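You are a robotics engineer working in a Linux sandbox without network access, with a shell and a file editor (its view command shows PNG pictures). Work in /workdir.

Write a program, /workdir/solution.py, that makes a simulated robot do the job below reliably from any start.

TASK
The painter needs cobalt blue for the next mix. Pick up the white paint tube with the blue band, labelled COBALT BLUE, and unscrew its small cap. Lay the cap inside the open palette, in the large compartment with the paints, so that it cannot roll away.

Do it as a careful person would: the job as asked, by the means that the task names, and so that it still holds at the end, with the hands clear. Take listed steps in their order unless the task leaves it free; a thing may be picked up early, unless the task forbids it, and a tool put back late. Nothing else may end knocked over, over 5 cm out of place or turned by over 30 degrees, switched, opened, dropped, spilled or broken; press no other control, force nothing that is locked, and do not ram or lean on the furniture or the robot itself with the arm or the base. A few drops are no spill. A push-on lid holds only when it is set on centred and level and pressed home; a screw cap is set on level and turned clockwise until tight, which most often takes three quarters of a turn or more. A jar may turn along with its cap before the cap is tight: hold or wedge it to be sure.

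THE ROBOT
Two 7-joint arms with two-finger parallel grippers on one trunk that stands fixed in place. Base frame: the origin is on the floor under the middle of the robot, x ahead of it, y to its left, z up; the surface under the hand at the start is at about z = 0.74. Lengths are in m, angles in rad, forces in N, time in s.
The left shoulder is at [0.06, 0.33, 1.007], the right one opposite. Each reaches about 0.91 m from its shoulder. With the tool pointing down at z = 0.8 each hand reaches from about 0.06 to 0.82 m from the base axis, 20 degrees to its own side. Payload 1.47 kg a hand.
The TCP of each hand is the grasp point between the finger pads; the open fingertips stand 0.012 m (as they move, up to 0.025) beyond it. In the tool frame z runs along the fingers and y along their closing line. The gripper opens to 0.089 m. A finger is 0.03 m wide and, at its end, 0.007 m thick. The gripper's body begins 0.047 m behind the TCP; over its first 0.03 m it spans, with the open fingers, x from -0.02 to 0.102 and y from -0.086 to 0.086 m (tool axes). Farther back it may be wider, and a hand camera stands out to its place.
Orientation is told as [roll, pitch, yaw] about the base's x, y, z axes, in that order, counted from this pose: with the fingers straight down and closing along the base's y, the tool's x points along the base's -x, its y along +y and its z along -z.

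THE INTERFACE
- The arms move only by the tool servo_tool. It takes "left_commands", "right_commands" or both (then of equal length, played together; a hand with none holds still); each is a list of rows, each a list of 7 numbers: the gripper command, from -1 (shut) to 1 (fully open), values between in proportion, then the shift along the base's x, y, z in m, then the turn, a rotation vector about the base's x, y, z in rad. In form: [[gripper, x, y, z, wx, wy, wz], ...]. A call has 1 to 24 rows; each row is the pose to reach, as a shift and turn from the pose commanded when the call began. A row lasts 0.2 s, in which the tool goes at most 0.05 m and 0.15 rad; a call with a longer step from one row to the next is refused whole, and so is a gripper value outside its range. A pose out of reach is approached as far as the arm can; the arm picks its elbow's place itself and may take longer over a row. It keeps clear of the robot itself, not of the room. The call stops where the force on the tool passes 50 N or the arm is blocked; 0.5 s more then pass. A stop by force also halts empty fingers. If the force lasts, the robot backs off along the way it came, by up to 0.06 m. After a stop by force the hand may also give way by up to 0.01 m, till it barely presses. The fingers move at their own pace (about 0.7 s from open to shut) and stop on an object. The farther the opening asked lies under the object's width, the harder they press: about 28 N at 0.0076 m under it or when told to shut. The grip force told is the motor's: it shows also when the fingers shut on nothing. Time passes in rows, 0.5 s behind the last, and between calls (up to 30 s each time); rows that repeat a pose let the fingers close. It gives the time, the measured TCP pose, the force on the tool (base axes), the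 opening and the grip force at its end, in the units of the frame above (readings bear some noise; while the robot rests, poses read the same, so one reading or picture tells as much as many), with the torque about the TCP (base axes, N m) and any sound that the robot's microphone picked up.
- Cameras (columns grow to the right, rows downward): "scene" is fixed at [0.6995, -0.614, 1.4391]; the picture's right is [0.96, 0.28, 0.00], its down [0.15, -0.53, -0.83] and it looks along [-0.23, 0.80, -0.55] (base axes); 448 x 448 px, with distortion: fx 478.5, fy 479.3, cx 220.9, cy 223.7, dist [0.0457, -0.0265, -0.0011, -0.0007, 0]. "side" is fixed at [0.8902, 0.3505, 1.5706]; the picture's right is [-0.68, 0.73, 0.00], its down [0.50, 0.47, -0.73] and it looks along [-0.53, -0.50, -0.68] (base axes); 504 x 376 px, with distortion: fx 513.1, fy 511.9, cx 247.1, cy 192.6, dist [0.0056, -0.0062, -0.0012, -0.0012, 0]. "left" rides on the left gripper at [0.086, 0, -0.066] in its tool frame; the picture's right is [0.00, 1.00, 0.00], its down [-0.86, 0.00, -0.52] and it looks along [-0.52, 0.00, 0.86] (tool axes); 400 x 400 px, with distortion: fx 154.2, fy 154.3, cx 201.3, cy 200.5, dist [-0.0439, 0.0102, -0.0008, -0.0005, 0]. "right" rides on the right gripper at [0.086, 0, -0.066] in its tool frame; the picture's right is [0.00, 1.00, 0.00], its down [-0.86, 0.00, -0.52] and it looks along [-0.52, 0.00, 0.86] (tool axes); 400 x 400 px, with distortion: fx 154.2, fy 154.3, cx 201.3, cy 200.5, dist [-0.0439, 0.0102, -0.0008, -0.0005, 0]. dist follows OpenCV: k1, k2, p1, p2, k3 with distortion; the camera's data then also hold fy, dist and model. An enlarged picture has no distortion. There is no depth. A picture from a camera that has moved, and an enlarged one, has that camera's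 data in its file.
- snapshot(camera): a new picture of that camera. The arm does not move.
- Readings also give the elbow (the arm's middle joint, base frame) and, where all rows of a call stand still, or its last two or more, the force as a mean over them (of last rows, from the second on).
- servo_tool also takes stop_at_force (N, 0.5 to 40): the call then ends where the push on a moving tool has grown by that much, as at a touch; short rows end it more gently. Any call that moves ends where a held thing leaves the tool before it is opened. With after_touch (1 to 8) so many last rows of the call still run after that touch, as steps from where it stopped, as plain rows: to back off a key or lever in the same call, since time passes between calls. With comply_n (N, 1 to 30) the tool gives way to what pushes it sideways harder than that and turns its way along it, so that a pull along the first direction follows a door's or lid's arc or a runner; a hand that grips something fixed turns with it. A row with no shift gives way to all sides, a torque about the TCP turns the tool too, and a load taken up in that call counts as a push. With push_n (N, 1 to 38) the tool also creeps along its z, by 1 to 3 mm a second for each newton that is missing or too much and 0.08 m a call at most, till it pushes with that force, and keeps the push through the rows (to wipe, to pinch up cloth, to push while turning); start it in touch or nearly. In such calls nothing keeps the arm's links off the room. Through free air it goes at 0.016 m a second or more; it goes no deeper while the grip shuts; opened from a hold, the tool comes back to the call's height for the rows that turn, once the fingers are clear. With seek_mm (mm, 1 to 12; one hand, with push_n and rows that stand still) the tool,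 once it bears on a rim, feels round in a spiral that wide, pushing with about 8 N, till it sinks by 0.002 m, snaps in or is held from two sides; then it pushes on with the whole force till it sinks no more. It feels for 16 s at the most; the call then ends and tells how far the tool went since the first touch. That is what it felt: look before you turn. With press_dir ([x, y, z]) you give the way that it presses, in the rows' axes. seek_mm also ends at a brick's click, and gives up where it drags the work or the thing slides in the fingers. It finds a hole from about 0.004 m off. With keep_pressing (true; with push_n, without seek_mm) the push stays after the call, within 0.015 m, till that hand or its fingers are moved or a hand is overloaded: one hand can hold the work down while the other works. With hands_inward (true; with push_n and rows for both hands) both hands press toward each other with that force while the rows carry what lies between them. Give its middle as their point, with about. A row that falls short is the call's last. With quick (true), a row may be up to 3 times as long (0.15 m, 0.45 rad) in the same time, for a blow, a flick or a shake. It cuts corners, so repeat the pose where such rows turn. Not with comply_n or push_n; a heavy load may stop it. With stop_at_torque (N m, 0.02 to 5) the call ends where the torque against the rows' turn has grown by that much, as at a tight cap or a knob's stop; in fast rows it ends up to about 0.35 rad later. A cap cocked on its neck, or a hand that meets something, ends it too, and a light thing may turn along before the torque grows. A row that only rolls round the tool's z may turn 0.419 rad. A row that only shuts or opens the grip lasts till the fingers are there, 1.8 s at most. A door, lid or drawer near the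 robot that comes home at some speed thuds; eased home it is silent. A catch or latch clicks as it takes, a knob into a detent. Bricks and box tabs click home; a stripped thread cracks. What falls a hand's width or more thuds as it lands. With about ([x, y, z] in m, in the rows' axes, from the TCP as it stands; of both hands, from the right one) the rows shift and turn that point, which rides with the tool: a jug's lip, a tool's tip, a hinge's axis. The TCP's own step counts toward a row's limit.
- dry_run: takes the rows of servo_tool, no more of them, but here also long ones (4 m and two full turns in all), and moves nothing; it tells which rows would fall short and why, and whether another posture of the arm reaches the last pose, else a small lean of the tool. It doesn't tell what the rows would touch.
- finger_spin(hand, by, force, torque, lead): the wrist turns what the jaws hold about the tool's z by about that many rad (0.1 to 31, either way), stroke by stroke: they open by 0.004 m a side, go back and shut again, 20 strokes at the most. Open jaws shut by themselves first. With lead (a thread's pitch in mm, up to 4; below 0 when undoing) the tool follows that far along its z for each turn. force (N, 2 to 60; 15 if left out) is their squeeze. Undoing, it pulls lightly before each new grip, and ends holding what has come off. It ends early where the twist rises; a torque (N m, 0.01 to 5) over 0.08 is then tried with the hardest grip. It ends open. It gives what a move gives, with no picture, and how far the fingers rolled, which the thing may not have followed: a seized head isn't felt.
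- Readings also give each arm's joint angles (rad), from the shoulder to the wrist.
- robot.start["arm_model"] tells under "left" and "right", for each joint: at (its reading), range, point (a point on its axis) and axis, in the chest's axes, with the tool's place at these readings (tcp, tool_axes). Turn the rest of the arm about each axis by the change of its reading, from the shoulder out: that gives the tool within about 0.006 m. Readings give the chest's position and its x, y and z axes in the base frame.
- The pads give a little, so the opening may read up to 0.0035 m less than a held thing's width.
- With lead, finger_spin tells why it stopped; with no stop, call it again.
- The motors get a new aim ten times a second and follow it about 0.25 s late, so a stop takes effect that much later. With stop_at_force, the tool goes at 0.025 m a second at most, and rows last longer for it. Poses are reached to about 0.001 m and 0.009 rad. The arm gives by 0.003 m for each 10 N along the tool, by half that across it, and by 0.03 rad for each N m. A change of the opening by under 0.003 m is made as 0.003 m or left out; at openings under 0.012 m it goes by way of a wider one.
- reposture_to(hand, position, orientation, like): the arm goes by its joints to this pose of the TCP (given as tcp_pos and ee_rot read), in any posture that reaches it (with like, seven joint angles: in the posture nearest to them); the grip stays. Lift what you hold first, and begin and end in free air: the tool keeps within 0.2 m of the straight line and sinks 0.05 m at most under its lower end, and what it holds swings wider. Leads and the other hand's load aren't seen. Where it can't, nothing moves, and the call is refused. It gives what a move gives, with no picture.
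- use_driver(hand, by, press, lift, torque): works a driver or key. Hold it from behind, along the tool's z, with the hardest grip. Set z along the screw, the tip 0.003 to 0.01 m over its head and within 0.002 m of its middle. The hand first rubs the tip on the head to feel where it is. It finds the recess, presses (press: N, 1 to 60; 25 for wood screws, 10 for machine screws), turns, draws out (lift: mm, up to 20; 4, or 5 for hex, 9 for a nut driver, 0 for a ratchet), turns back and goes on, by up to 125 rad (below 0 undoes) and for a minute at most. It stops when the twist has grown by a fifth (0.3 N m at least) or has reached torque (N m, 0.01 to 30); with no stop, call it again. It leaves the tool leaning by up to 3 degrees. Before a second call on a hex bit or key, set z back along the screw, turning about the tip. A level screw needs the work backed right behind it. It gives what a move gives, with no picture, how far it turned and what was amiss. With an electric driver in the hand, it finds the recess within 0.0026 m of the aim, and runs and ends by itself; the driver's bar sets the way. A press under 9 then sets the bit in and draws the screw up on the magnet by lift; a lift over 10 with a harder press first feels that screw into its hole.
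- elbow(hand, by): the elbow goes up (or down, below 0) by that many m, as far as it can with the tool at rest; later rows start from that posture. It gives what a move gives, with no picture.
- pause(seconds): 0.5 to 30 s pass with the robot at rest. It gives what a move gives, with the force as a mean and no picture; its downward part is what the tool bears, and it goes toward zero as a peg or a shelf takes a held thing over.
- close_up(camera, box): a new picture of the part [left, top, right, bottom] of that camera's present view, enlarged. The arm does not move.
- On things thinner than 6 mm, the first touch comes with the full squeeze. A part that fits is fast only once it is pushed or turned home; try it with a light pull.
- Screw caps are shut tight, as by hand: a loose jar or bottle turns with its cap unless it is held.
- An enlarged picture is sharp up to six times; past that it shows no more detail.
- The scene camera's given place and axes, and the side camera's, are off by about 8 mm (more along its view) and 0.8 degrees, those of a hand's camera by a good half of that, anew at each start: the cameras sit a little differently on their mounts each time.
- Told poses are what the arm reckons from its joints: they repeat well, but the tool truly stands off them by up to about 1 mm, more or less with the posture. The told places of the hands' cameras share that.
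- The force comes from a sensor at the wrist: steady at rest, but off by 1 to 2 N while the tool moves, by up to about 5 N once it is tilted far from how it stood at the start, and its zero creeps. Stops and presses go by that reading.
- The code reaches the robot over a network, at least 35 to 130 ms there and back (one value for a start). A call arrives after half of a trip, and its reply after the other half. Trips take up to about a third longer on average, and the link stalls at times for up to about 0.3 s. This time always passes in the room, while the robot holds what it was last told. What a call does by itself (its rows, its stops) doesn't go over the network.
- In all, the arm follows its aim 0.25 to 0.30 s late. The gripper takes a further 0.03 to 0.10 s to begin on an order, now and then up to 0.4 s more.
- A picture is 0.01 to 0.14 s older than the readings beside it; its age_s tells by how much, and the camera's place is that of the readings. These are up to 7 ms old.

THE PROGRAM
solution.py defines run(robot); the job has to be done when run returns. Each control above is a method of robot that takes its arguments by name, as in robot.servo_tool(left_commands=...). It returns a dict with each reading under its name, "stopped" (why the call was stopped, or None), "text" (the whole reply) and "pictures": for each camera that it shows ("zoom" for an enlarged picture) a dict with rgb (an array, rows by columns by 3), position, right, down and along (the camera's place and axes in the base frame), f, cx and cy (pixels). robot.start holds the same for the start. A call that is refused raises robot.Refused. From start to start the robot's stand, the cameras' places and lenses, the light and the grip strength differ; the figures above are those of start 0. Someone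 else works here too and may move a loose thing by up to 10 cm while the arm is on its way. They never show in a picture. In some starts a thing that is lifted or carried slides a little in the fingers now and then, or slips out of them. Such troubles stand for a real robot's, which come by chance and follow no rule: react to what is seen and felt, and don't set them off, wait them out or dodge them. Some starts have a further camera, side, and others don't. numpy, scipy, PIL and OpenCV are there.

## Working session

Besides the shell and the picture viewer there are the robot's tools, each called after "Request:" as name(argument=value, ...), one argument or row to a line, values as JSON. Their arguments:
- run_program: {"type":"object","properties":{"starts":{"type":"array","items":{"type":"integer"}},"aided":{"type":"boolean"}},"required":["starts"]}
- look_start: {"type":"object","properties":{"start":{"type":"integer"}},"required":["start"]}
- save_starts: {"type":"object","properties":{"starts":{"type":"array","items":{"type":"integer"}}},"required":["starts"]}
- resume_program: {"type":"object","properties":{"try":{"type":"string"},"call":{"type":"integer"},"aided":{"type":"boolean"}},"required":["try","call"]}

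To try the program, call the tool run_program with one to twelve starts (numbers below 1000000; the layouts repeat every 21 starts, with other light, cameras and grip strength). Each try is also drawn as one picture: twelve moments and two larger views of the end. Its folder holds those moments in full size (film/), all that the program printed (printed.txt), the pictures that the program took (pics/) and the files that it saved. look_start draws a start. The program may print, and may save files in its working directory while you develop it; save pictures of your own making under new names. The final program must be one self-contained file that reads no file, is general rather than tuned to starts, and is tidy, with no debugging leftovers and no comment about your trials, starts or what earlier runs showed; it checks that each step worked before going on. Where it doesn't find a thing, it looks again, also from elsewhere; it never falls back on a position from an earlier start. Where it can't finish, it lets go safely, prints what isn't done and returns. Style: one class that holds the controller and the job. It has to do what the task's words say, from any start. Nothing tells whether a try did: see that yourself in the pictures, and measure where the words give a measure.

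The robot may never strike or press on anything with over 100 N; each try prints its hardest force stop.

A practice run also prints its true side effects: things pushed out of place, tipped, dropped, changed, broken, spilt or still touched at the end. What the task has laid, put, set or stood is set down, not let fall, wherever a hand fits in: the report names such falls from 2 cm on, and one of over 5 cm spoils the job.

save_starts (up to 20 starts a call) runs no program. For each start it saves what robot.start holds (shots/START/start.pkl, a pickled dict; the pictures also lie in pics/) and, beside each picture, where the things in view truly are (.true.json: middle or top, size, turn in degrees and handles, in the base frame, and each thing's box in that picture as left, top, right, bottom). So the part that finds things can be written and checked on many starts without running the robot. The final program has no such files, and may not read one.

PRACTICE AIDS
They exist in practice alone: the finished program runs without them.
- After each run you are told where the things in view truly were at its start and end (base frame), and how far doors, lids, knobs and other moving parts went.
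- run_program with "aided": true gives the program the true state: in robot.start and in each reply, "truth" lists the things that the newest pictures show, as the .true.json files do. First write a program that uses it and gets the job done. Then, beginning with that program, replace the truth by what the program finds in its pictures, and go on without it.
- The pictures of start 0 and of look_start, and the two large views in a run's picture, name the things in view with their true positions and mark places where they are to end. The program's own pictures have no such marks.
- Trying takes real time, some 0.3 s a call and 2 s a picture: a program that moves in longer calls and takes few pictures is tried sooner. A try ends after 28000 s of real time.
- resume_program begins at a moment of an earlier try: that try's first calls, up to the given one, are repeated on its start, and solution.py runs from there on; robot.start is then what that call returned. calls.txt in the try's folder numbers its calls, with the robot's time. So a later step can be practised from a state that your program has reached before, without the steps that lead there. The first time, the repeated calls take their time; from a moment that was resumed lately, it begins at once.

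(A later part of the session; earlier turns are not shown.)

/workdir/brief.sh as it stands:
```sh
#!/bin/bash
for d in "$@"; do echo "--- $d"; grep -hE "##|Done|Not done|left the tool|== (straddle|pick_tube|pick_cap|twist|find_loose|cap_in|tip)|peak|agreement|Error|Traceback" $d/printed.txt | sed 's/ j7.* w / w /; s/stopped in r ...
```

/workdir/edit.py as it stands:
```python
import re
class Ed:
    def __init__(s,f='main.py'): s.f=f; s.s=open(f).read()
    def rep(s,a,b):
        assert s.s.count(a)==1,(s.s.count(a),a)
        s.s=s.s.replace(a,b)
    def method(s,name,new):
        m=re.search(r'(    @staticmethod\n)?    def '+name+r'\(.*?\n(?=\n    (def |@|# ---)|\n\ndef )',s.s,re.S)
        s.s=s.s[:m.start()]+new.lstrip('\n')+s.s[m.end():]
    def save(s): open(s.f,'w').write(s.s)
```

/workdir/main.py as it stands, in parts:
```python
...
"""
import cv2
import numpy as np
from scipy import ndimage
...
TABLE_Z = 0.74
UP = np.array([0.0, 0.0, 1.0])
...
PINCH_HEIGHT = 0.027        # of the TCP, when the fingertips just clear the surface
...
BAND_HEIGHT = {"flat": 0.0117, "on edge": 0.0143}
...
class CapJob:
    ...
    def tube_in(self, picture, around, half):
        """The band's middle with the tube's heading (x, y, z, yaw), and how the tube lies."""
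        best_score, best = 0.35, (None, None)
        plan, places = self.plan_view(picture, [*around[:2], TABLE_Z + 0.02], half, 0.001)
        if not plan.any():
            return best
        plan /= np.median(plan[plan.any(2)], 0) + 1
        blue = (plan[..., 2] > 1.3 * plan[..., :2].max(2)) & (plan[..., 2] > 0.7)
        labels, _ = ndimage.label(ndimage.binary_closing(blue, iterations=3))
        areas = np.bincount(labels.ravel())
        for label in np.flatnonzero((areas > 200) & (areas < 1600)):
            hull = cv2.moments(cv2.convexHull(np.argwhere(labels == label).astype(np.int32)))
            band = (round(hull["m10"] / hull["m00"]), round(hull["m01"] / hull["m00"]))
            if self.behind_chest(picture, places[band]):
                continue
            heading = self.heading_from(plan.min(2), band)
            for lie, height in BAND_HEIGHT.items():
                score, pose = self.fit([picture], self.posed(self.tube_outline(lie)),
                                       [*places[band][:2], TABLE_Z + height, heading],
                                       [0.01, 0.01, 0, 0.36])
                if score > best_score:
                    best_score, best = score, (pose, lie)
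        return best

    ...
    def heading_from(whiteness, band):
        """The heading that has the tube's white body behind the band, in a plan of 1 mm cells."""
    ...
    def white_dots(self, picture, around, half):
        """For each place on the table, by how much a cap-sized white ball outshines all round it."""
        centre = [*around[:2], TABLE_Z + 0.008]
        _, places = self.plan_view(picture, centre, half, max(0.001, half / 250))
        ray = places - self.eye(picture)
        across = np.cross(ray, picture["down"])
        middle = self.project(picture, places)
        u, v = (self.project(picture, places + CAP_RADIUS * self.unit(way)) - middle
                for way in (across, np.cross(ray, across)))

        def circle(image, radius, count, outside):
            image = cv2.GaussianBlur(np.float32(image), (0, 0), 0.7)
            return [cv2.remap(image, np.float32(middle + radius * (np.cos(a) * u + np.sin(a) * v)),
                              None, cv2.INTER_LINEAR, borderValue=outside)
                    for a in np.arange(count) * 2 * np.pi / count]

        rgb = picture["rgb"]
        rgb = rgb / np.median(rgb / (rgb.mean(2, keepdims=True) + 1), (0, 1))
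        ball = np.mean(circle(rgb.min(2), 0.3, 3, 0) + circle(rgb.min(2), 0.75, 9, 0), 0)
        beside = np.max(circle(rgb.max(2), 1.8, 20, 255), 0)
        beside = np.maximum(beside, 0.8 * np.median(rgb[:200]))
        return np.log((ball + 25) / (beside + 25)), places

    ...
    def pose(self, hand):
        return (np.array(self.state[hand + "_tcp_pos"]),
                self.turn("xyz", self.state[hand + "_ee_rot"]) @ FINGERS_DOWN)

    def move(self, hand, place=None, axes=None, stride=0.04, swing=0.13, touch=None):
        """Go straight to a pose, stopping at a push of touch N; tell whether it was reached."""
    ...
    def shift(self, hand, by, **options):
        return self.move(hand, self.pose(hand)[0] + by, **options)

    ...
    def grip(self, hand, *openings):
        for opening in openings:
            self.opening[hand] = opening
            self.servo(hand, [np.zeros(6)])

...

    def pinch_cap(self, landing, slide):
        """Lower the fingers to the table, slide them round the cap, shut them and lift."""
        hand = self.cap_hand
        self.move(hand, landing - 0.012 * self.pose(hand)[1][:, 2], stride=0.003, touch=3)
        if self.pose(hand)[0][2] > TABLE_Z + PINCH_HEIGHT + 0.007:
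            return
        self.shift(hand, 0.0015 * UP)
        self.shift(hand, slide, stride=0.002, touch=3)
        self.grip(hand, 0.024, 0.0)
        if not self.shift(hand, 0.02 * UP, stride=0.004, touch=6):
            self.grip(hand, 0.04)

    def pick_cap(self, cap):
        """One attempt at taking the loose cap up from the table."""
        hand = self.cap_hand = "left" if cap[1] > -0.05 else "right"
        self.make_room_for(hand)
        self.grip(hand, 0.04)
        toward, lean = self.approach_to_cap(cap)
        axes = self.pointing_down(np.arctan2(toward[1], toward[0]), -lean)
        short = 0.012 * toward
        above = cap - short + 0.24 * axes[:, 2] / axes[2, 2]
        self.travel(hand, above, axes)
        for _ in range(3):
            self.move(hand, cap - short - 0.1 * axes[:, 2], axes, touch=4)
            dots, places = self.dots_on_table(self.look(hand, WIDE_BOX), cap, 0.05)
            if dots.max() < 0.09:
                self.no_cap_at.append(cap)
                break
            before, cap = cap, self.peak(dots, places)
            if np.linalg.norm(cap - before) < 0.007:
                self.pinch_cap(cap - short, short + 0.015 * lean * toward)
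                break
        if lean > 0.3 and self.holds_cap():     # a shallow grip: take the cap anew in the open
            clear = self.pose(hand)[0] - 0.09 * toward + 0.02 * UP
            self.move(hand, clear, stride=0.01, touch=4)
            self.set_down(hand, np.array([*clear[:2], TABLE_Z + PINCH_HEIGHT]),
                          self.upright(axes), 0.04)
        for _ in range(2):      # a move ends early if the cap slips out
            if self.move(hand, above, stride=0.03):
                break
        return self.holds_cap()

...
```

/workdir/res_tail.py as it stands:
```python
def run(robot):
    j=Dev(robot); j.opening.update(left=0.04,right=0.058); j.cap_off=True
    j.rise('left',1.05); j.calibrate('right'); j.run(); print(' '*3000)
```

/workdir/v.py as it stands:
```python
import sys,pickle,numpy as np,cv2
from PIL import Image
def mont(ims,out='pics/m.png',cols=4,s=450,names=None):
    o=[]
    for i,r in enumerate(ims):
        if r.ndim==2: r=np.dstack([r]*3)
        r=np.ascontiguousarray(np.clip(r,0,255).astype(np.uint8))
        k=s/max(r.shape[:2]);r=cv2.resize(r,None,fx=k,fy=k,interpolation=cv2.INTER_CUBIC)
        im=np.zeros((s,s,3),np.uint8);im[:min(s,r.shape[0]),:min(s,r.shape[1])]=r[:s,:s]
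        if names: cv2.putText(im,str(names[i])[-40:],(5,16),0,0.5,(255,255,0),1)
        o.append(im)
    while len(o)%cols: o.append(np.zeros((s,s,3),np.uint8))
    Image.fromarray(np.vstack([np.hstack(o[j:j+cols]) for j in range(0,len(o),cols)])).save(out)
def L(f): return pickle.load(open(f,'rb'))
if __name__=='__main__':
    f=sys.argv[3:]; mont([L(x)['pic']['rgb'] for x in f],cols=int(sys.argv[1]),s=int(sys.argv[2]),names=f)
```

```bash
cd /workdir; sed -i 's/pick_tube|twist/pick_tube|pick_cap|twist/; s/|Error|/|peak|agreement|Error|/' brief.sh; ./brief.sh runs/021_*
```

```text
--- runs/021_start17
35.0 straddle_tube None;35.0 pick_tube False;47.4 straddle_tube flat;54.5 pick_tube True;71.7 straddle_cap True;129.0 twist_cap_off True;140.8 ## FAULT cap 0.456 -0.02 0.772 10;162.4   peak new_in_palette 0.012 [0.7988 0.0099 0.901 ] 2nd 0.011;162.4 cap_in_palette False;168.7   peak find_loose_cap 0.638 [ 0.4654 -0.0285  0.748 ] 2nd 0.000;168.7 find_loose_cap [ 0.4654 -0.0285  0.748 ];182.8   peak pick_cap 0.788 [ 0.4648 -0.0299  0.748 ] 2nd -0.003;199.4 pick_cap True;199.4 ## FAULT cap 0.4 0.3 0.775 10;214.7   peak new_in_palette 0.017 [0.7876 0.0262 0.901 ] 2nd 0.007;214.7 cap_in_palette False;233.9   peak find_loose_cap 0.567 [0.4079 0.3052 0.748 ] 2nd 0.000;233.9 find_loose_cap [0.4079 0.3052 0.748 ];249.2   peak pick_cap 0.803 [0.4055 0.2991 0.748 ] 2nd -0.008;265.1 pick_cap True;271.5   agreement 0.97;280.8   peak new_in_palette 0.476 [ 0.7858 -0.113   0.901 ] 2nd 0.008;280.8 cap_in_palette True;Done: the cap is unscrewed and lies in the palette's large compartment.;
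--- runs/021_start21
37.1 straddle_tube flat;44.2 pick_tube True;62.3 straddle_cap True;118.7 twist_cap_off True;130.4 ## FAULT cap 0.52 -0.1 0.96 35;148.2   peak new_in_palette 0.017 [ 0.8901 -0.0346  0.899 ] 2nd 0.015;148.2 cap_in_palette False;Not done: laying the cap in the palette (the cap is seen neither in the palette nor on the table).;
--- runs/021_start22
37.2 straddle_tube flat;44.5 pick_tube True;63.1 straddle_cap True;105.8 twist_cap_off True;117.6 ## FAULT cap 0.44 0.2 0.93 35;138.2   peak new_in_palette 0.011 [0.796  0.0651 0.9003] 2nd 0.009;138.2 cap_in_palette False;144.4   peak find_loose_cap 0.466 [0.5552 0.0926 0.748 ] 2nd 0.000;144.4 find_loose_cap [0.5552 0.0926 0.748 ];161.0   peak pick_cap 0.888 [0.5564 0.0935 0.748 ] 2nd -0.011;177.3 pick_cap True;177.3 ## FAULT cap 0.58 -0.06 0.96 35;190.0   peak new_in_palette 0.017 [0.7963 0.063  0.9003] 2nd 0.012;190.0 cap_in_palette False;198.5   peak find_loose_cap 0.758 [ 0.6444 -0.2317  0.748 ] 2nd 0.000;198.5 find_loose_cap [ 0.6444 -0.2317  0.748 ];217.3   peak pick_cap 0.704 [ 0.6526 -0.2309  0.748 ] 2nd -0.030;218.6   peak pick_cap 0.719 [ 0.6516 -0.2316  0.748 ] 2nd -0.038;237.8 pick_cap False;246.6   peak find_loose_cap 0.714 [ 0.6349 -0.2064  0.748 ] 2nd 0.000;246.6 find_loose_cap [ 0.6349 -0.2064  0.748 ];264.4   peak pick_cap 0.590 [ 0.6385 -0.21    0.748 ] 2nd -0.041;291.4 pick_cap False;300.1   peak find_loose_cap 0.667 [ 0.5336 -0.2127  0.748 ] 2nd 0.000;300.1 find_loose_cap [ 0.5336 -0.2127  0.748 ];316.2   peak pick_cap 0.797 [ 0.5369 -0.2153  0.748 ] 2nd -0.015;333.1 pick_cap True;341.1   agreement 0.93;355.0   peak new_in_palette 0.327 [ 0.7796 -0.0652  0.9003] 2nd 0.011;355.0 cap_in_palette True;Done: the cap is unscrewed and lies in the palette's large compartment.;
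--- runs/021_start23
36.1 straddle_tube flat;42.6 pick_tube True;60.6 straddle_cap True;117.1 twist_cap_off True;129.5 ## FAULT cap 0.615 0.02 0.77 -27;162.5   peak new_in_palette 0.010 [ 0.847  -0.0274  0.8957] 2nd 0.007;162.5 cap_in_palette False;168.9   peak find_loose_cap 0.603 [0.6099 0.0211 0.748 ] 2nd 0.000;168.9 find_loose_cap [0.6099 0.0211 0.748 ];186.2   peak pick_cap 0.757 [0.6037 0.0197 0.748 ] 2nd -0.062;202.4 move left False [0.5619, 0.0159, 0.7981] w 0.0 18.3   cap [ 3.6  0.  56.5] -165.0 0 LEFT;206.7 pick_cap False;212.7   peak find_loose_cap 0.528 [0.584  0.0202 0.748 ] 2nd 0.000;212.7 find_loose_cap [0.584  0.0202 0.748 ];228.7   peak pick_cap 0.868 [0.5787 0.0183 0.748 ] 2nd -0.025;254.7 pick_cap False;260.7   peak find_loose_cap 0.366 [0.4863 0.0112 0.748 ] 2nd 0.000;260.7 find_loose_cap [0.4863 0.0112 0.748 ];278.1   peak pick_cap 0.405 [0.482  0.0119 0.748 ] 2nd 0.003;294.1 pick_cap True;294.1 ## FAULT cap 0.6 -0.12 0.77 -27;299.7 move left False [0.4816, -0.1159, 0.9813] w 0.0 19.9  LEFT;315.5   peak new_in_palette 0.021 [ 0.7116 -0.0223  0.8957] 2nd 0.015;315.5 cap_in_palette False;322.7   peak find_loose_cap 0.756 [ 0.4849 -0.1667  0.748 ] 2nd 0.000;322.7 find_loose_cap [ 0.4849 -0.1667  0.748 ];339.7   peak pick_cap 0.855 [ 0.4836 -0.1692  0.748 ] 2nd 0.023;355.6 pick_cap True;362.5 move right False [0.6166, -0.1097, 0.9639] w 0.0 20.2  LEFT;369.5   peak new_in_palette 0.012 [ 0.7105 -0.0225  0.8957] 2nd 0.012;369.5 cap_in_palette False;376.8   peak find_loose_cap 0.461 [0.5203 0.0187 0.748 ] 2nd 0.000;376.8 find_loose_cap [0.5203 0.0187 0.748 ];393.6   peak pick_cap 0.791 [0.5185 0.0181 0.748 ] 2nd 0.008;409.6 pick_cap True;418.0   agreement 0.95;427.8   peak new_in_palette 0.183 [ 0.773  -0.0977  0.8957] 2nd 0.010;427.8 cap_in_palette True;Done: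 the cap is unscrewed and lies in the palette's large compartment.;
--- runs/021_start24
35.5 straddle_tube flat;42.1 pick_tube True;42.1 ## FAULT tube 0.46 0.0 0.8 90 60;62.3 straddle_tube flat;69.3 pick_tube True;87.2 straddle_cap True;142.8 twist_cap_off True;155.2 ## FAULT cap 0.46 0.08 0.93 35;175.8   peak new_in_palette 0.022 [ 0.7629 -0.0259  0.9003] 2nd 0.018;175.8 cap_in_palette False;182.2   peak find_loose_cap 0.363 [0.4558 0.0321 0.748 ] 2nd 0.000;182.2 find_loose_cap [0.4558 0.0321 0.748 ];198.7   peak pick_cap 0.710 [0.4563 0.0297 0.748 ] 2nd -0.013;215.4 pick_cap True;222.8   agreement 0.97;231.5   peak new_in_palette 0.301 [ 0.767  -0.0981  0.9003] 2nd 0.038;231.5 cap_in_palette True;Done: the cap is unscrewed and lies in the palette's large compartment.;
--- runs/021_start25
36.0 straddle_tube flat;42.5 move right False [0.4381, 0.0097, 0.8197] w 0.014 0.0  tube [75.3 -1.2 42.9] 174.0 82  cap [22.4 -7.  59.;42.5 pick_tube False;54.6 straddle_tube flat;60.2 move right False [0.4378, 0.0097, 0.815] w 0.0136 0.1  tube [69.7 -1.9 43.6] 177.0 82  cap [15.9 -4.9 57.;60.2 pick_tube False;72.3 straddle_tube flat;79.1 pick_tube True;96.9 straddle_cap True;153.1 twist_cap_off True;165.7 ## FAULT cap 0.47 0.1 0.95 35;184.4   peak new_in_palette 0.023 [0.7088 0.0248 0.898 ] 2nd 0.016;184.4 cap_in_palette False;190.5   peak find_loose_cap 0.767 [ 0.6208 -0.0536  0.748 ] 2nd 0.000;190.5 find_loose_cap [ 0.6208 -0.0536  0.748 ];209.0   peak pick_cap 0.759 [ 0.6169 -0.0565  0.748 ] 2nd -0.058;225.6 pick_cap False;237.2   peak find_loose_cap 0.758 [ 0.6202 -0.0483  0.748 ] 2nd 0.000;237.2 find_loose_cap [ 0.6202 -0.0483  0.748 ];253.7   peak pick_cap 0.808 [ 0.6149 -0.051   0.748 ] 2nd -0.051;271.0 pick_cap False;277.1   peak find_loose_cap 0.763 [ 0.6202 -0.0483  0.748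 ] 2nd 0.000;277.1 find_loose_cap [ 0.6202 -0.0483  0.748 ];292.3   peak pick_cap 0.810 [ 0.6143 -0.0509  0.748 ] 2nd -0.050;309.0 pick_cap False;315.4   peak find_loose_cap 0.808 [ 0.6213 -0.0481  0.748 ] 2nd 0.000;315.4 find_loose_cap [ 0.6213 -0.0481  0.748 ];330.6   peak pick_cap 0.804 [ 0.6147 -0.0515  0.748 ] 2nd -0.057;331.6   peak pick_cap 0.732 [ 0.6144 -0.0514  0.748 ] 2nd -0.025;349.3 pick_cap False;355.4   peak find_loose_cap 0.787 [ 0.6202 -0.0483  0.748 ] 2nd 0.000;355.4 find_loose_cap [ 0.6202 -0.0483  0.748 ];372.4   peak pick_cap 0.772 [ 0.6152 -0.0511  0.748 ] 2nd -0.045;389.3 pick_cap False;396.2   peak find_loose_cap 0.756 [ 0.6204 -0.048   0.748 ] 2nd 0.000;396.2 find_loose_cap [ 0.6204 -0.048   0.748 ];411.5   peak pick_cap 0.804 [ 0.6146 -0.051   0.748 ] 2nd -0.050;428.9 pick_cap False;Not done: laying the cap in the palette (the cap could not be picked up from the table).;
```

```bash
cd /workdir; grep -v "  fit" runs/021_start22/printed.txt | cut -c1-215 | awk '$1>218 && $1<292 || $1>325'; echo; grep -v "  fit" runs/021_start25/printed.txt | cut -c1-215 | awk '$1>200 && $1<272'; grep -v "  fit" runs/021_start21/printed.txt | cut -c1-215 | awk '$1>130 && $1<160'
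```

```text
218.6 move right True [0.5965, -0.234, 0.8368] j7 -3.079 F [-0.4, -0.2, 0.0] Tz 0.00 w 0.04 0.1   
218.6 LOOK 23_pick_cap_right {'paint tube': [0.429, 0.054, 0.748], 'tube cap': [0.649, -0.233, 0.749]}
218.6   peak pick_cap 0.719 [ 0.6516 -0.2316  0.748 ] 2nd -0.038
226.0 move right False [0.6302, -0.2338, 0.7677] j7 -2.686 F [-0.2, -0.5, 0.2] Tz -0.00 w 0.04 0.0   cap [-8.6 -0.6 25.1] -39.0 90 stopped in row 13 (right hand): the force on the tool changed by as much as was aske
226.8 move right True [0.6305, -0.2339, 0.7686] j7 -2.688 F [-0.3, -0.5, -0.1] Tz -0.00 w 0.04 0.0   cap [-8.  -0.4 25.8] -39.0 90  
228.6 move right False [0.6364, -0.2329, 0.7682] j7 -2.69 F [-0.7, -0.6, -0.1] Tz -0.02 w 0.04 0.0   cap [-2.8 -1.  22.8] -39.0 90 stopped in row 6 (right hand): the force on the tool changed by as much as was asked
231.9 grip right [0.024 0.   ] [0.6366, -0.2391, 0.769] j7 -2.684 F [-1.4, -7.3, 0.3] Tz 0.10 w 0.0117 28.3   cap [-3.2  0.4 23.9] 4.0 91  
233.7 move right False [0.6353, -0.2321, 0.784] j7 -2.698 F [-4.7, -0.2, 2.7] Tz 0.04 w 0.0117 28.3   cap [-2.8  1.1 23.6] 5.0 91 stopped in row 6 (right hand): the force on the tool changed by as much as was asked;
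235.6 grip right [0.04] [0.6354, -0.2321, 0.7845] j7 -2.698 F [-0.1, -0.1, -0.1] Tz 0.00 w 0.0395 0.0   cap [ 9.5 21.6 38.2] -11.0 180  
237.8 move right True [0.5147, -0.2416, 0.9849] j7 -2.991 F [-0.3, -0.3, -0.3] Tz -0.01 w 0.0395 0.0   
237.8 == pick_cap False
246.6 move right True [0.4203, 0.0604, 0.98] j7 2.679 F [0.0, 0.0, 0.0] Tz -0.01 w 0.0395 0.0   
246.6   travel right True [0.318, 0.463, 0.749, 1.489, -0.428, 1.539, 2.679] [0.206, -0.245, 1.252]
246.6 LOOK 24_table_views_right {'paint tube': [0.429, 0.054, 0.748], 'tube cap': [0.642, -0.21, 0.746]}
246.6   peak find_loose_cap 0.714 [ 0.6349 -0.2064  0.748 ] 2nd 0.000
246.6 == find_loose_cap [ 0.6349 -0.2064  0.748 ]
248.4 grip right [0.04] [0.4201, 0.0603, 0.98] j7 2.681 F [-0.2, -0.3, -0.1] Tz -0.01 w 0.0395 0.1   
257.1 move right True [0.5048, -0.2154, 0.988] j7 -2.889 F [-0.3, -0.1, -0.3] Tz -0.01 w 0.0395 0.2   
257.1   travel right True [0.068, -0.335, 0.204, 2.485, -0.051, 0.536, -2.889] [0.0109, -0.3229, 1.301]
264.4 move right True [0.5781, -0.2101, 0.8374] j7 -2.463 F [-0.5, 0.3, 0.1] Tz -0.01 w 0.0395 0.0   
264.4 LOOK 25_pick_cap_right {'paint tube': [0.429, 0.054, 0.748], 'tube cap': [0.642, -0.21, 0.746]}
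264.4   peak pick_cap 0.590 [ 0.6385 -0.21    0.748 ] 2nd -0.041
271.4 move right False [0.6149, -0.2109, 0.7677] j7 -2.309 F [-0.2, -0.3, 0.1] Tz 0.01 w 0.04 0.0   cap [-14.5  -1.   31.5] -11.0 180 stopped in row 13 (right hand): the force on the tool changed by as much as was a
272.3 move right True [0.6149, -0.211, 0.7685] j7 -2.311 F [-0.2, -0.3, -0.2] Tz 0.01 w 0.04 0.0   cap [-14.2  -0.9  32.3] -11.0 180  
274.9 move right True [0.6339, -0.21, 0.769] j7 -2.353 F [-1.1, -0.3, 0.3] Tz 0.02 w 0.04 0.1   cap [ 3.1 -0.5 24.2] -11.0 180  
277.2 grip right [0.024 0.   ] [0.6339, -0.2101, 0.769] j7 -2.353 F [-0.3, -0.2, 0.2] Tz -0.00 w 0.0177 27.7   cap [ 3.   0.6 24.2] -11.0 180  
279.0 move right True [0.6341, -0.2099, 0.7893] j7 -2.393 F [-0.9, 0.1, -0.9] Tz -0.03 w 0.0177 28.1   cap [ 3.3  0.5 24.4] -11.0 180  
283.3 move right True [0.544, -0.2163, 0.8092] j7 -2.206 F [-0.1, -0.2, 0.2] Tz 0.01 w 0.0177 27.6   cap [ 3.2  0.8 24.4] -11.0 180  
284.8 move right True [0.5451, -0.2153, 0.7928] j7 -2.826 F [0.3, 0.3, 0.2] Tz 0.00 w 0.0177 28.3   cap [ 3.1  0.4 24.8] -13.0 153  
287.1 move right False [0.5443, -0.2167, 0.7732] j7 -2.806 F [-0.2, -0.2, 0.0] Tz -0.01 w 0.0177 27.6   cap [ 3.3 -0.1 24.2] -13.0 154 stopped in row 8 (right hand): the force on the tool changed by as much as was a
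288.1 grip right [0.04] [0.5443, -0.2167, 0.7731] j7 -2.806 F [-0.3, -0.3, 0.1] Tz -0.01 w 0.0395 0.1   
289.7 move right True [0.5441, -0.2166, 0.8699] j7 -2.889 F [-0.6, 0.0, -0.1] Tz 0.01 w 0.0395 0.0   
291.4 move right True [0.504, -0.2161, 0.9873] j7 -2.978 F [-0.9, -0.1, -0.5] Tz 0.00 w 0.0395 0.1   
291.4 == pick_cap False
326.4 move right True [0.537, -0.2153, 0.7649] j7 -2.29 F [-0.4, -0.2, -0.1] Tz 0.01 w 0.0395 0.1   
328.4 grip right [0.024 0.   ] [0.5371, -0.2152, 0.7649] j7 -2.3 F [-0.4, -0.1, 0.0] Tz -0.00 w 0.0177 28.2   cap [-0.9  0.5 18.9] -17.0 180  
330.3 move right True [0.5372, -0.2157, 0.7853] j7 -2.327 F [0.0, 0.0, 0.1] Tz 0.00 w 0.0177 27.4   cap [-0.6  0.9 19.3] -17.0 180  
333.1 move right True [0.5221, -0.2078, 0.9874] j7 -2.498 F [-0.3, -0.1, 0.1] Tz -0.01 w 0.0177 28.1   cap [-0.6  1.  19.4] -17.0 180  
333.1 == pick_cap True
333.1 == free_spot [ 0.7785 -0.0621  0.9003]
338.5 move right True [0.4723, -0.0685, 0.9692] j7 -0.134 F [-0.2, -0.5, 0.4] Tz 0.01 w 0.0177 27.7   cap [ 0.9 -0.4 19.1] -154.0 145  
338.5   travel right True [-0.363, -0.403, 0.997, 2.52, 0.536, 0.293, -0.134] [-0.007, -0.257, 1.288]
341.1 move right True [0.6629, -0.0679, 0.9674] j7 -0.354 F [-0.4, -0.6, 0.1] Tz -0.00 w 0.0177 28.0   cap [ 1.7 -0.7 18.7] -154.0 145  
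341.1   travel right True [-1.965, -0.419, 2.328, 1.897, 0.614, 0.386, -0.354] [0.154, -0.2039, 1.26]
341.1 LOOK 28_lay_cap_right {'paint tube': [0.429, 0.054, 0.748], 'tube cap': [0.673, -0.063, 0.952]}
341.1   agreement 0.93
342.9 move right True [0.7619, -0.0686, 0.9684] j7 -0.415 F [-0.4, -0.5, 0.6] Tz -0.01 w 0.0177 27.9   cap [ 1.  -1.7 18.4] -153.0 145  
346.1 move right False [0.7619, -0.0684, 0.9255] j7 -0.473 F [-0.1, -0.5, 1.0] Tz 0.00 w 0.0177 28.1   cap [ 1.7 -1.2 18.9] -153.0 145 stopped in row 13 (right hand): the force on the tool changed by as much as was 
347.1 grip right [0.032] [0.7619, -0.0683, 0.9253] j7 -0.473 F [-0.2, -0.3, 0.4] Tz -0.00 w 0.0317 0.1   cap [ 1.6 -1.2 28.4] -153.0 180  
348.5 move right True [0.7624, -0.0683, 0.9837] j7 -0.41 F [0.0, -0.4, 0.5] Tz 0.01 w 0.0317 0.1   cap [-32.4  -1.5  75.9] -153.0 180  
348.5 == lay_cap None
351.6 move right True [0.3893, -0.3297, 1.0593] j7 0.091 F [-0.3, 0.0, 0.5] Tz -0.01 w 0.0317 0.0   
351.6   travel right True [-2.166, 0.726, 2.457, 2.231, -0.435, 1.518, 0.091] [-0.0049, -0.4851, 1.2531]
355.0 move left True [0.5999, 0.0388, 1.1157] j7 0.007 F [0.2, -0.2, -0.4] Tz 0.01 w 0.0343 0.1   
355.0   travel left True [0.714, -0.016, -0.218, 1.939, -0.005, 0.517, 0.007] [0.1031, 0.3081, 1.3009]
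355.0 LOOK 29_view_palette_left {'paint tube': [0.429, 0.054, 0.748], 'tube cap': [0.778, -0.061, 0.903]}
355.0   peak new_in_palette 0.327 [ 0.7796 -0.0652  0.9003] 2nd 0.011
355.0 == cap_in_palette True
Done: the cap is unscrewed and lies in the palette's large compartment.
358.7 move left True [0.3901, 0.3487, 1.079] j7 -0.311 F [0.3, -0.2, -0.1] Tz -0.00 w 0.0343 0.0   
358.7   travel left True [0.543, -0.567, -0.438, 2.182, -0.23, 1.489, -0.311] [-0.0291, 0.4101, 1.2799]

201.8 move right True [0.4904, -0.0641, 0.988] j7 -1.796 F [0.2, 0.1, 0.1] Tz -0.00 w 0.0396 0.0   
201.8   travel right True [-0.911, 0.894, 1.895, 2.182, -1.295, 1.281, -1.796] [0.2332, -0.4722, 1.2041]
209.0 move right True [0.565, -0.0578, 0.838] j7 -1.709 F [-0.1, 0.4, 0.2] Tz 0.01 w 0.0396 0.0   
209.0 LOOK 28_pick_cap_right {}
209.0   peak pick_cap 0.759 [ 0.6169 -0.0565  0.748 ] 2nd -0.058
215.8 move right False [0.5957, -0.0574, 0.7683] j7 -1.691 F [0.1, 0.4, 0.3] Tz 0.02 w 0.0396 0.2  stopped in row 12 (right hand): the force on the tool changed by as much as was asked; the commanded pose now lies o
216.6 move right True [0.5959, -0.0572, 0.7691] j7 -1.691 F [-0.1, 0.3, 0.0] Tz 0.00 w 0.0396 0.1   
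219.1 move right True [0.6145, -0.0557, 0.7696] j7 -1.737 F [-0.2, 0.2, 0.0] Tz -0.00 w 0.0396 0.0   
221.1 grip right [0.024 0.   ] [0.6129, -0.051, 0.7701] j7 -1.731 F [0.5, 7.1, -0.2] Tz -0.05 w 0.018 22.9   cap [ 5.2  0.4 24.3] 108.0 180  
222.2 move right False [0.6116, -0.0515, 0.7702] j7 -1.738 F [-1.5, -0.8, 0.6] Tz -0.05 w 0.018 22.9   cap [ 3.9  0.9 25. ] 108.0 180 stopped in row 3 (right hand): the force on the tool changed by as much as was as
223.2 grip right [0.04] [0.6125, -0.0511, 0.77] j7 -1.74 F [-0.1, 0.3, 0.1] Tz -0.00 w 0.0396 0.1   cap [ 4.6  0.6 24.4] 108.0 180  
225.6 move right True [0.4895, -0.065, 0.9876] j7 -1.805 F [0.1, 0.2, 0.1] Tz 0.01 w 0.0396 0.0   
225.6 == pick_cap False
229.0 move right False [0.425, 0.0527, 0.98] j7 -3.06 F [0.3, 0.2, 0.6] Tz 0.01 w 0.0396 0.0   
229.8 move right False [0.4249, 0.0519, 0.9871] j7 -3.056 F [0.2, -0.1, 0.2] Tz 0.00 w 0.0396 0.0   
237.2 move right True [0.4202, 0.0603, 0.9798] j7 2.714 F [-0.2, 0.0, 0.4] Tz -0.00 w 0.0396 0.1   
237.2   travel right True [0.248, 0.49, 0.85, 1.494, -0.478, 1.552, 2.714] [0.2141, -0.2499, 1.2491]
237.2 LOOK 29_table_views_right {'paint tube': [0.43, 0.055, 0.748], 'tube cap': [0.619, -0.05, 0.746]}
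237.2   peak find_loose_cap 0.758 [ 0.6202 -0.0483  0.748 ] 2nd 0.000
237.2 == find_loose_cap [ 0.6202 -0.0483  0.748 ]
240.8 move right True [0.3895, -0.3302, 1.0603] j7 1.447 F [0.2, 0.1, 0.0] Tz -0.01 w 0.0396 0.0   
240.8   travel right True [-0.309, -0.525, 0.234, 2.246, 0.122, 1.412, 1.447] [-0.0339, -0.287, 1.2861]
241.8 grip left [0.04] [0.3898, 0.3495, 1.0809] j7 -0.37 F [0.1, -0.1, -0.1] Tz 0.00 w 0.0396 0.0   
246.4 move left True [0.4898, -0.0599, 0.9881] j7 -1.944 F [-0.1, 0.1, -0.1] Tz -0.01 w 0.0396 0.0   
246.4   travel left True [0.948, 0.166, -0.105, 1.89, -0.471, 0.853, -1.944] [0.1229, 0.252, 1.2869]
253.7 move left True [0.5638, -0.0524, 0.8374] j7 -1.932 F [-0.1, -0.3, 0.1] Tz -0.01 w 0.0396 0.1   
253.7 LOOK 30_pick_cap_left {'paint tube': [0.43, 0.055, 0.748], 'tube cap': [0.619, -0.05, 0.746]}
253.7   peak pick_cap 0.808 [ 0.6149 -0.051   0.748 ] 2nd -0.051
260.6 move left False [0.5943, -0.053, 0.7684] j7 -1.937 F [0.1, 0.3, 0.4] Tz 0.00 w 0.0396 0.1   cap [-12.5   1.   31. ] 108.0 180 stopped in row 13 (left hand): the force on the tool changed by as much as was aske
261.4 move left True [0.5937, -0.053, 0.7694] j7 -1.937 F [0.1, -0.1, -0.3] Tz 0.00 w 0.0396 0.0   cap [-12.6   1.   32.2] 108.0 180  
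264.0 move left True [0.6125, -0.0514, 0.7695] j7 -1.977 F [0.0, 0.0, -0.2] Tz -0.01 w 0.0396 0.0   cap [ 4.4  0.9 24. ] 108.0 180  
266.1 grip left [0.024 0.   ] [0.6123, -0.0508, 0.7697] j7 -1.977 F [-0.7, 1.6, -0.2] Tz 0.01 w 0.0184 23.1   cap [ 4.4  0.3 24.3] 108.0 180  
267.4 move left False [0.6119, -0.0508, 0.7694] j7 -1.974 F [-1.3, 1.3, -0.3] Tz -0.03 w 0.0184 22.9   cap [ 3.9  0.3 24.2] 108.0 180 stopped in row 3 (left hand): the force on the tool changed by as much as was ask
268.4 grip left [0.04] [0.613, -0.0513, 0.7695] j7 -1.977 F [0.0, -0.1, -0.1] Tz -0.00 w 0.0396 0.0   cap [ 4.9  0.9 23.8] 108.0 180  
271.0 move left True [0.4892, -0.0585, 0.9886] j7 -1.951 F [0.0, -0.1, -0.2] Tz -0.00 w 0.0396 0.0   
271.0 == pick_cap False
130.4 move right True [0.4798, 0.0314, 0.8702] j7 2.241 F [0.3, 0.1, -0.3] Tz 0.01 w 0.0577 0.1   
130.4 == open_tube None
130.4 ## FAULT cap 0.52 -0.1 0.96 35
133.4 move right True [0.3898, -0.3303, 1.0593] j7 1.778 F [0.1, 0.4, -0.2] Tz 0.01 w 0.0577 0.0   
133.4   travel right True [0.506, -0.56, -0.386, 2.248, -0.199, 1.422, 1.778] [-0.031, -0.4031, 1.281]
140.8 move left True [0.4804, -0.0893, 0.9812] j7 0.108 F [-0.3, 0.7, -0.4] Tz -0.01 w 0.0172 27.8   cap [ 0.6  1.  11.7] -43.0 35  
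140.8   travel left True [0.71, 0.079, 0.073, 2.173, -0.084, 0.279, 0.108] [0.114, 0.278, 1.2949]
142.0 move left True [0.5092, -0.0912, 0.9798] j7 0.023 F [-0.4, 0.2, -0.3] Tz -0.01 w 0.0172 27.6   cap [-0.6  0.9 11.5] -43.0 34  
142.0   travel left True [0.675, 0.148, 0.079, 2.084, -0.028, 0.307, 0.023] [0.1319, 0.2669, 1.2889]
144.4 move left True [0.5203, -0.1, 0.9597] j7 0.03 F [-0.5, 0.2, -0.2] Tz -0.02 w 0.0172 27.7   cap [ 0.   0.4 11.9] -43.0 35  
145.4 grip left [0.035] [0.5202, -0.1, 0.9595] j7 0.045 F [-0.5, 0.2, -0.1] Tz -0.02 w 0.0351 0.0   thud
146.4 move left True [0.5093, -0.0896, 0.9803] j7 0.035 F [-0.3, 0.1, -0.4] Tz -0.01 w 0.0351 0.0   
148.2 move left True [0.6522, -0.006, 1.1125] j7 -0.016 F [-0.6, -0.2, -0.6] Tz -0.02 w 0.0351 0.1   thud, thud
148.2   travel left True [0.527, 0.216, -0.014, 1.658, 0.021, 0.572, -0.016] [0.1591, 0.2729, 1.2819]
148.2 LOOK 16_view_palette_left {'paint tube': [0.479, 0.004, 0.748]}
148.2   peak new_in_palette 0.017 [ 0.8901 -0.0346  0.899 ] 2nd 0.015
148.2 == cap_in_palette False
152.2 move left True [0.3904, 0.3498, 1.0805] j7 -0.426 F [-0.3, -0.1, 0.0] Tz -0.01 w 0.0351 0.0   
152.2   travel left True [0.326, -0.531, -0.286, 2.187, -0.145, 1.463, -0.426] [-0.0349, 0.378, 1.2849]
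154.8 move right True [0.4201, 0.0613, 0.9805] j7 2.513 F [0.5, 0.5, 0.1] Tz 0.01 w 0.0577 0.0   
154.8   travel right True [0.857, 0.372, 0.051, 1.497, -0.176, 1.48, 2.513] [0.16, -0.2111, 1.261]
154.8 LOOK 17_table_views_right {'paint tube': [0.479, 0.004, 0.748]}
157.5 move right True [0.4199, -0.1403, 0.9794] j7 2.248 F [0.0, 0.4, -0.3] Tz -0.00 w 0.0577 0.0   
157.5   travel right True [0.668, -0.112, -0.066, 2.115, -0.222, 1.285, 2.248] [0.078, -0.3209, 1.304]
157.5 LOOK 18_table_views_right {'paint tube': [0.479, 0.004, 0.748]}
159.8 move right True [0.4201, -0.3414, 0.98] j7 1.902 F [0.3, 0.1, -0.3] Tz 0.01 w 0.0577 0.0   
159.8   travel right True [0.483, -0.384, -0.328, 2.367, -0.389, 1.213, 1.902] [0.011, -0.3751, 1.2971]
159.8 LOOK 19_table_views_right {'paint tube': [0.479, 0.004, 0.748]}
```

```bash
cd /workdir; cut -c1-215 runs/021_start17/printed.txt | awk '$1>20 && $1<40'; python3 v.py 4 400 runs/021_start17/0[5689]_*.pkl
```

```text
27.1 move right True [0.4198, 0.0595, 0.9806] j7 2.543 F [-0.2, -0.3, 0.6] Tz 0.01 w 0.0579 0.0   
27.1   travel right True [0.738, 0.365, 0.194, 1.511, -0.22, 1.477, 2.543] [0.1661, -0.22, 1.262]
27.1 LOOK 06_table_views_right {'paint tube': [0.43, 0.005, 0.748], 'tube cap': [0.43, 0.059, 0.756]}
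27.1   fit tube_in 0.69 [0.4259 0.0292 0.7517 1.5684]
27.1   fit tube_in 0.52 [0.4297 0.0289 0.7543 1.7174]
28.9 move right True [0.4253, 0.0299, 0.8699] j7 2.389 F [0.1, 0.0, 0.0] Tz 0.00 w 0.0579 0.0   
28.9 LOOK 07_calibrate_right {'paint tube': [0.43, 0.005, 0.748], 'tube cap': [0.43, 0.059, 0.756]}
28.9   fit calibrate 0.83 [-0.0022 -0.0034  0.0074]
28.9 LOOK 08_straddle_tube_right {'paint tube': [0.43, 0.005, 0.748], 'tube cap': [0.43, 0.059, 0.756]}
28.9   fit tube_in 0.69 [0.429  0.0302 0.7517 1.5738]
28.9   fit tube_in 0.36 [0.4322 0.0264 0.7543 1.7208]
32.3 move right True [0.4294, 0.032, 0.8098] j7 2.407 F [-0.1, 0.1, 0.0] Tz -0.00 w 0.0579 0.0  tube [27.1 -0.6 61.7] -180.0 82  cap [-26.9  -0.6  53.9] -180.0 82  
32.3 LOOK 09_straddle_tube_right {'paint tube': [0.43, 0.005, 0.748], 'tube cap': [0.43, 0.059, 0.756]}
32.3   fit tube_in 0.58 [0.4295 0.0302 0.7517 1.5714]
32.3   fit tube_in 0.33 [0.4315 0.0229 0.7543 1.7484]
35.0 move right True [0.4298, 0.0302, 0.7666] j7 2.419 F [0.2, 0.0, 0.2] Tz -0.01 w 0.0579 0.1  tube [25.2 -0.2 18.5] -180.0 82  cap [-28.8  -0.2  10.7] -180.0 82  
35.0 LOOK 10_straddle_tube_right {'paint tube': [0.43, 0.005, 0.748], 'tube cap': [0.43, 0.059, 0.756]}
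35.0   fit tube_in 0.29 [0.4234 0.0212 0.7517 4.9553]
35.0   fit tube_in 0.2 [0.4214 0.0206 0.7543 5.1693]
35.0 == straddle_tube None
35.0 == pick_tube False
35.0 == open_tube None
36.2 move right True [0.4295, 0.0304, 0.7904] j7 2.41 F [0.1, 0.0, 0.3] Tz 0.01 w 0.0579 0.0  tube [25.5 -0.5 42.3] -180.0 82  cap [-28.5  -0.5  34.5] -180.0 82  
37.1 grip right [0.058] [0.4295, 0.0306, 0.7902] j7 2.41 F [0.0, -0.1, 0.3] Tz 0.01 w 0.0579 0.0  tube [25.7 -0.5 42.1] -180.0 82  cap [-28.3  -0.5  34.3] -180.0 82  
38.5 move right True [0.4294, 0.0306, 0.8707] j7 2.382 F [0.2, 0.1, 0.1] Tz 0.01 w 0.0579 0.1   
39.7 move right True [0.42, 0.0595, 0.9793] j7 2.536 F [0.2, -0.2, 0.2] Tz 0.01 w 0.0579 0.1   
39.7   travel right True [0.752, 0.365, 0.176, 1.513, -0.215, 1.473, 2.536] [0.165, -0.219, 1.2619]
39.7 LOOK 11_table_views_right {'paint tube': [0.43, 0.005, 0.748], 'tube cap': [0.43, 0.059, 0.756]}
39.7   fit tube_in 0.71 [0.429  0.0295 0.7517 1.5699]
39.7   fit tube_in 0.49 [0.4333 0.0287 0.7543 1.7069]
```

View /workdir/pics/m.png

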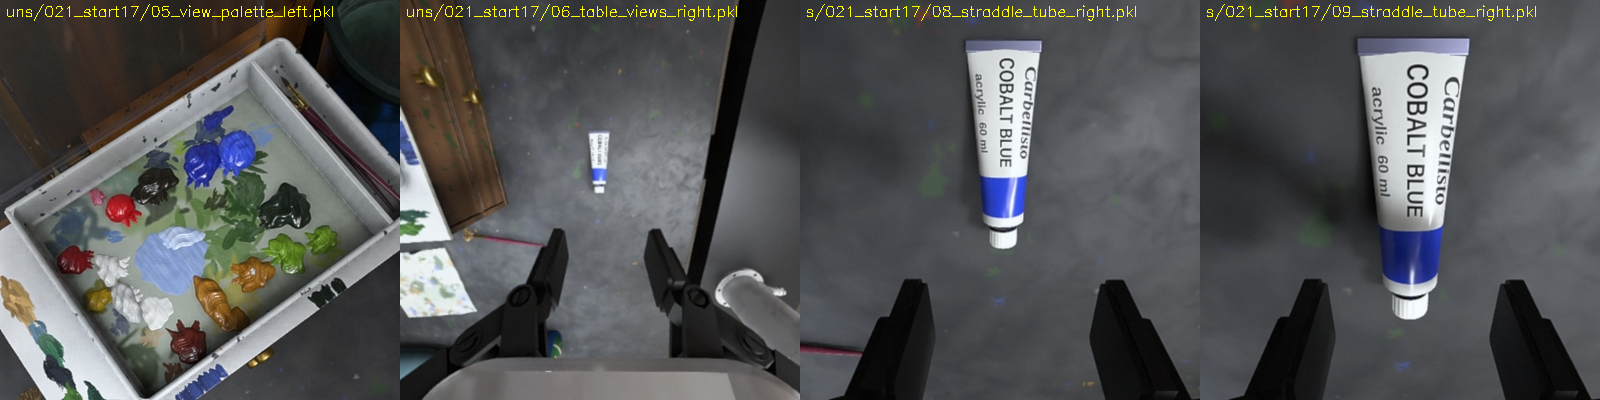

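```bash
cd /workdir; cat > e6.py <<'E'
from edit import Ed
e=Ed()
e.rep('''            heading = self.heading_from(plan.min(2), band)
            for lie, height in BAND_HEIGHT.items():
''','''            headings = [self.heading_from(plan.min(2), band), *around[3:]]
            for heading, (lie, height) in product(headings, BAND_HEIGHT.items()):
''')
e.rep('''import cv2
''','''from itertools import product

import cv2
''')
e.rep('''"""For each place on the table, by how much a cap-sized white ball outshines all round it."""''','''"""For places on the table, by how much a cap-sized white ball outshines all round it."""''')
e.method('pinch_cap','''
    def pinch_cap(self, landing, toward, slide):
        """Lower the fingers to the table, slide them round the cap, shut them and lift."""
        hand = self.cap_hand
        self.move(hand, landing - 0.012 * self.pose(hand)[1][:, 2], stride=0.003, touch=3)
        if self.pose(hand)[0][2] > TABLE_Z + PINCH_HEIGHT + 0.007:
            return
        self.shift(hand, 0.0015 * UP)
        for step in (slide, -0.009):    # back off a little if something fixed is gripped too
            self.shift(hand, step * toward, stride=0.002, touch=3)
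            self.grip(hand, 0.024, 0.0)
            if self.shift(hand, 0.02 * UP - 0.004 * toward, stride=0.004, touch=6):
                return
            self.grip(hand, 0.04)
''')
e.rep('self.pinch_cap(cap - short, short + 0.015 * lean * toward)','self.pinch_cap(cap - short, toward, 0.012 + 0.015 * lean)')
e.save()
E
python3 e6.py; cat main.py dev_tail.py res_tail.py > solution.py; grep -E " 18[0-6]\." runs/021_start25/calls.txt; grep -v "  fit" runs/013_start11/printed.txt | cut -c1-200 | awk '$1>62 && $1<82'; grep -E " (6[5-9]|7[0-9])\." runs/013_start11/calls.txt
```

```text
88 180.8 s servo_tool
89 181.8 s servo_tool
90 182.6 s servo_tool
91 184.4 s servo_tool
92 184.4 s close_up
64.8 move right True [0.4116, -0.0267, 0.8089] j7 2.473 F [0.1, 0.1, 0.3] Tz 0.00 w 0.0581 0.0  tube [26.4 -1.7 60.8] 178.0 82  cap [-28.6  -1.3  53. ] 178.0 82  
64.8 LOOK 18_straddle_tube_right {'paint tube': [0.412, -0.053, 0.748], 'tube cap': [0.414, 0.002, 0.756]}
67.3 move right True [0.4123, -0.0263, 0.7671] j7 2.55 F [0.0, 0.2, 0.3] Tz 0.02 w 0.0581 0.1  tube [26.6 -0.9 19.2] 178.0 82  cap [-28.4  -0.4  11. ] 178.0 82  
67.3 LOOK 19_straddle_tube_right {'paint tube': [0.412, -0.053, 0.748], 'tube cap': [0.414, 0.002, 0.756]}
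67.3 == straddle_tube True
69.9 grip right [0.034 0.014] [0.4123, -0.0263, 0.7674] j7 2.55 F [-0.2, -0.1, 0.9] Tz 0.02 w 0.0259 28.0  tube [26.7  0.1 19.5] 178.0 82  cap [-28.4  -0.4  11.3] 178.0 82  
71.1 move right True [0.4118, -0.0264, 0.8102] j7 2.478 F [0.2, 0.5, -0.7] Tz 0.01 w 0.0259 27.9  tube [26.6 -0.4 19.3] 178.0 82  cap [-28.5   0.1  12.1] 178.0 82  
73.6 move right False [0.4401, 0.0003, 0.8453] j7 1.234 F [0.2, -0.4, -0.2] Tz 0.00 w 0.0141 0.1  stopped in row 8 (right hand): the held thing left the tool; the commanded pose is now the measured on
73.6 == pick_tube False
73.6 == open_tube None
74.8 grip right [0.058] [0.4399, 0.0003, 0.8452] j7 1.236 F [0.0, -0.5, -0.2] Tz 0.00 w 0.0585 0.1   
75.8 move right True [0.4396, 0.0003, 0.87] j7 1.269 F [0.3, -0.3, -0.5] Tz -0.01 w 0.0585 0.1   
78.0 move right True [0.4206, 0.0196, 0.9802] j7 2.649 F [-0.1, 0.6, 0.2] Tz 0.00 w 0.0585 0.1   
78.0 LOOK 20_search_table_right {'paint tube': [0.421, -0.042, 0.756], 'tube cap': [0.405, 0.011, 0.752]}
79.6 move right True [0.4099, -0.015, 0.8705] j7 2.346 F [0.0, 0.3, -0.2] Tz 0.01 w 0.0585 0.1   
79.6 LOOK 21_calibrate_right {'paint tube': [0.421, -0.042, 0.756], 'tube cap': [0.405, 0.011, 0.752]}
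79.6 LOOK 22_straddle_tube_right {'paint tube': [0.421, -0.042, 0.756], 'tube cap': [0.405, 0.011, 0.752]}
48 67.3 s servo_tool
49 67.4 s close_up
50 68.9 s servo_tool
51 69.9 s servo_tool
52 71.1 s servo_tool
53 73.6 s servo_tool
54 74.8 s servo_tool
55 75.8 s servo_tool
56 78.0 s servo_tool
57 78.1 s snapshot
58 79.6 s servo_tool
59 79.7 s close_up
60 79.9 s close_up
```

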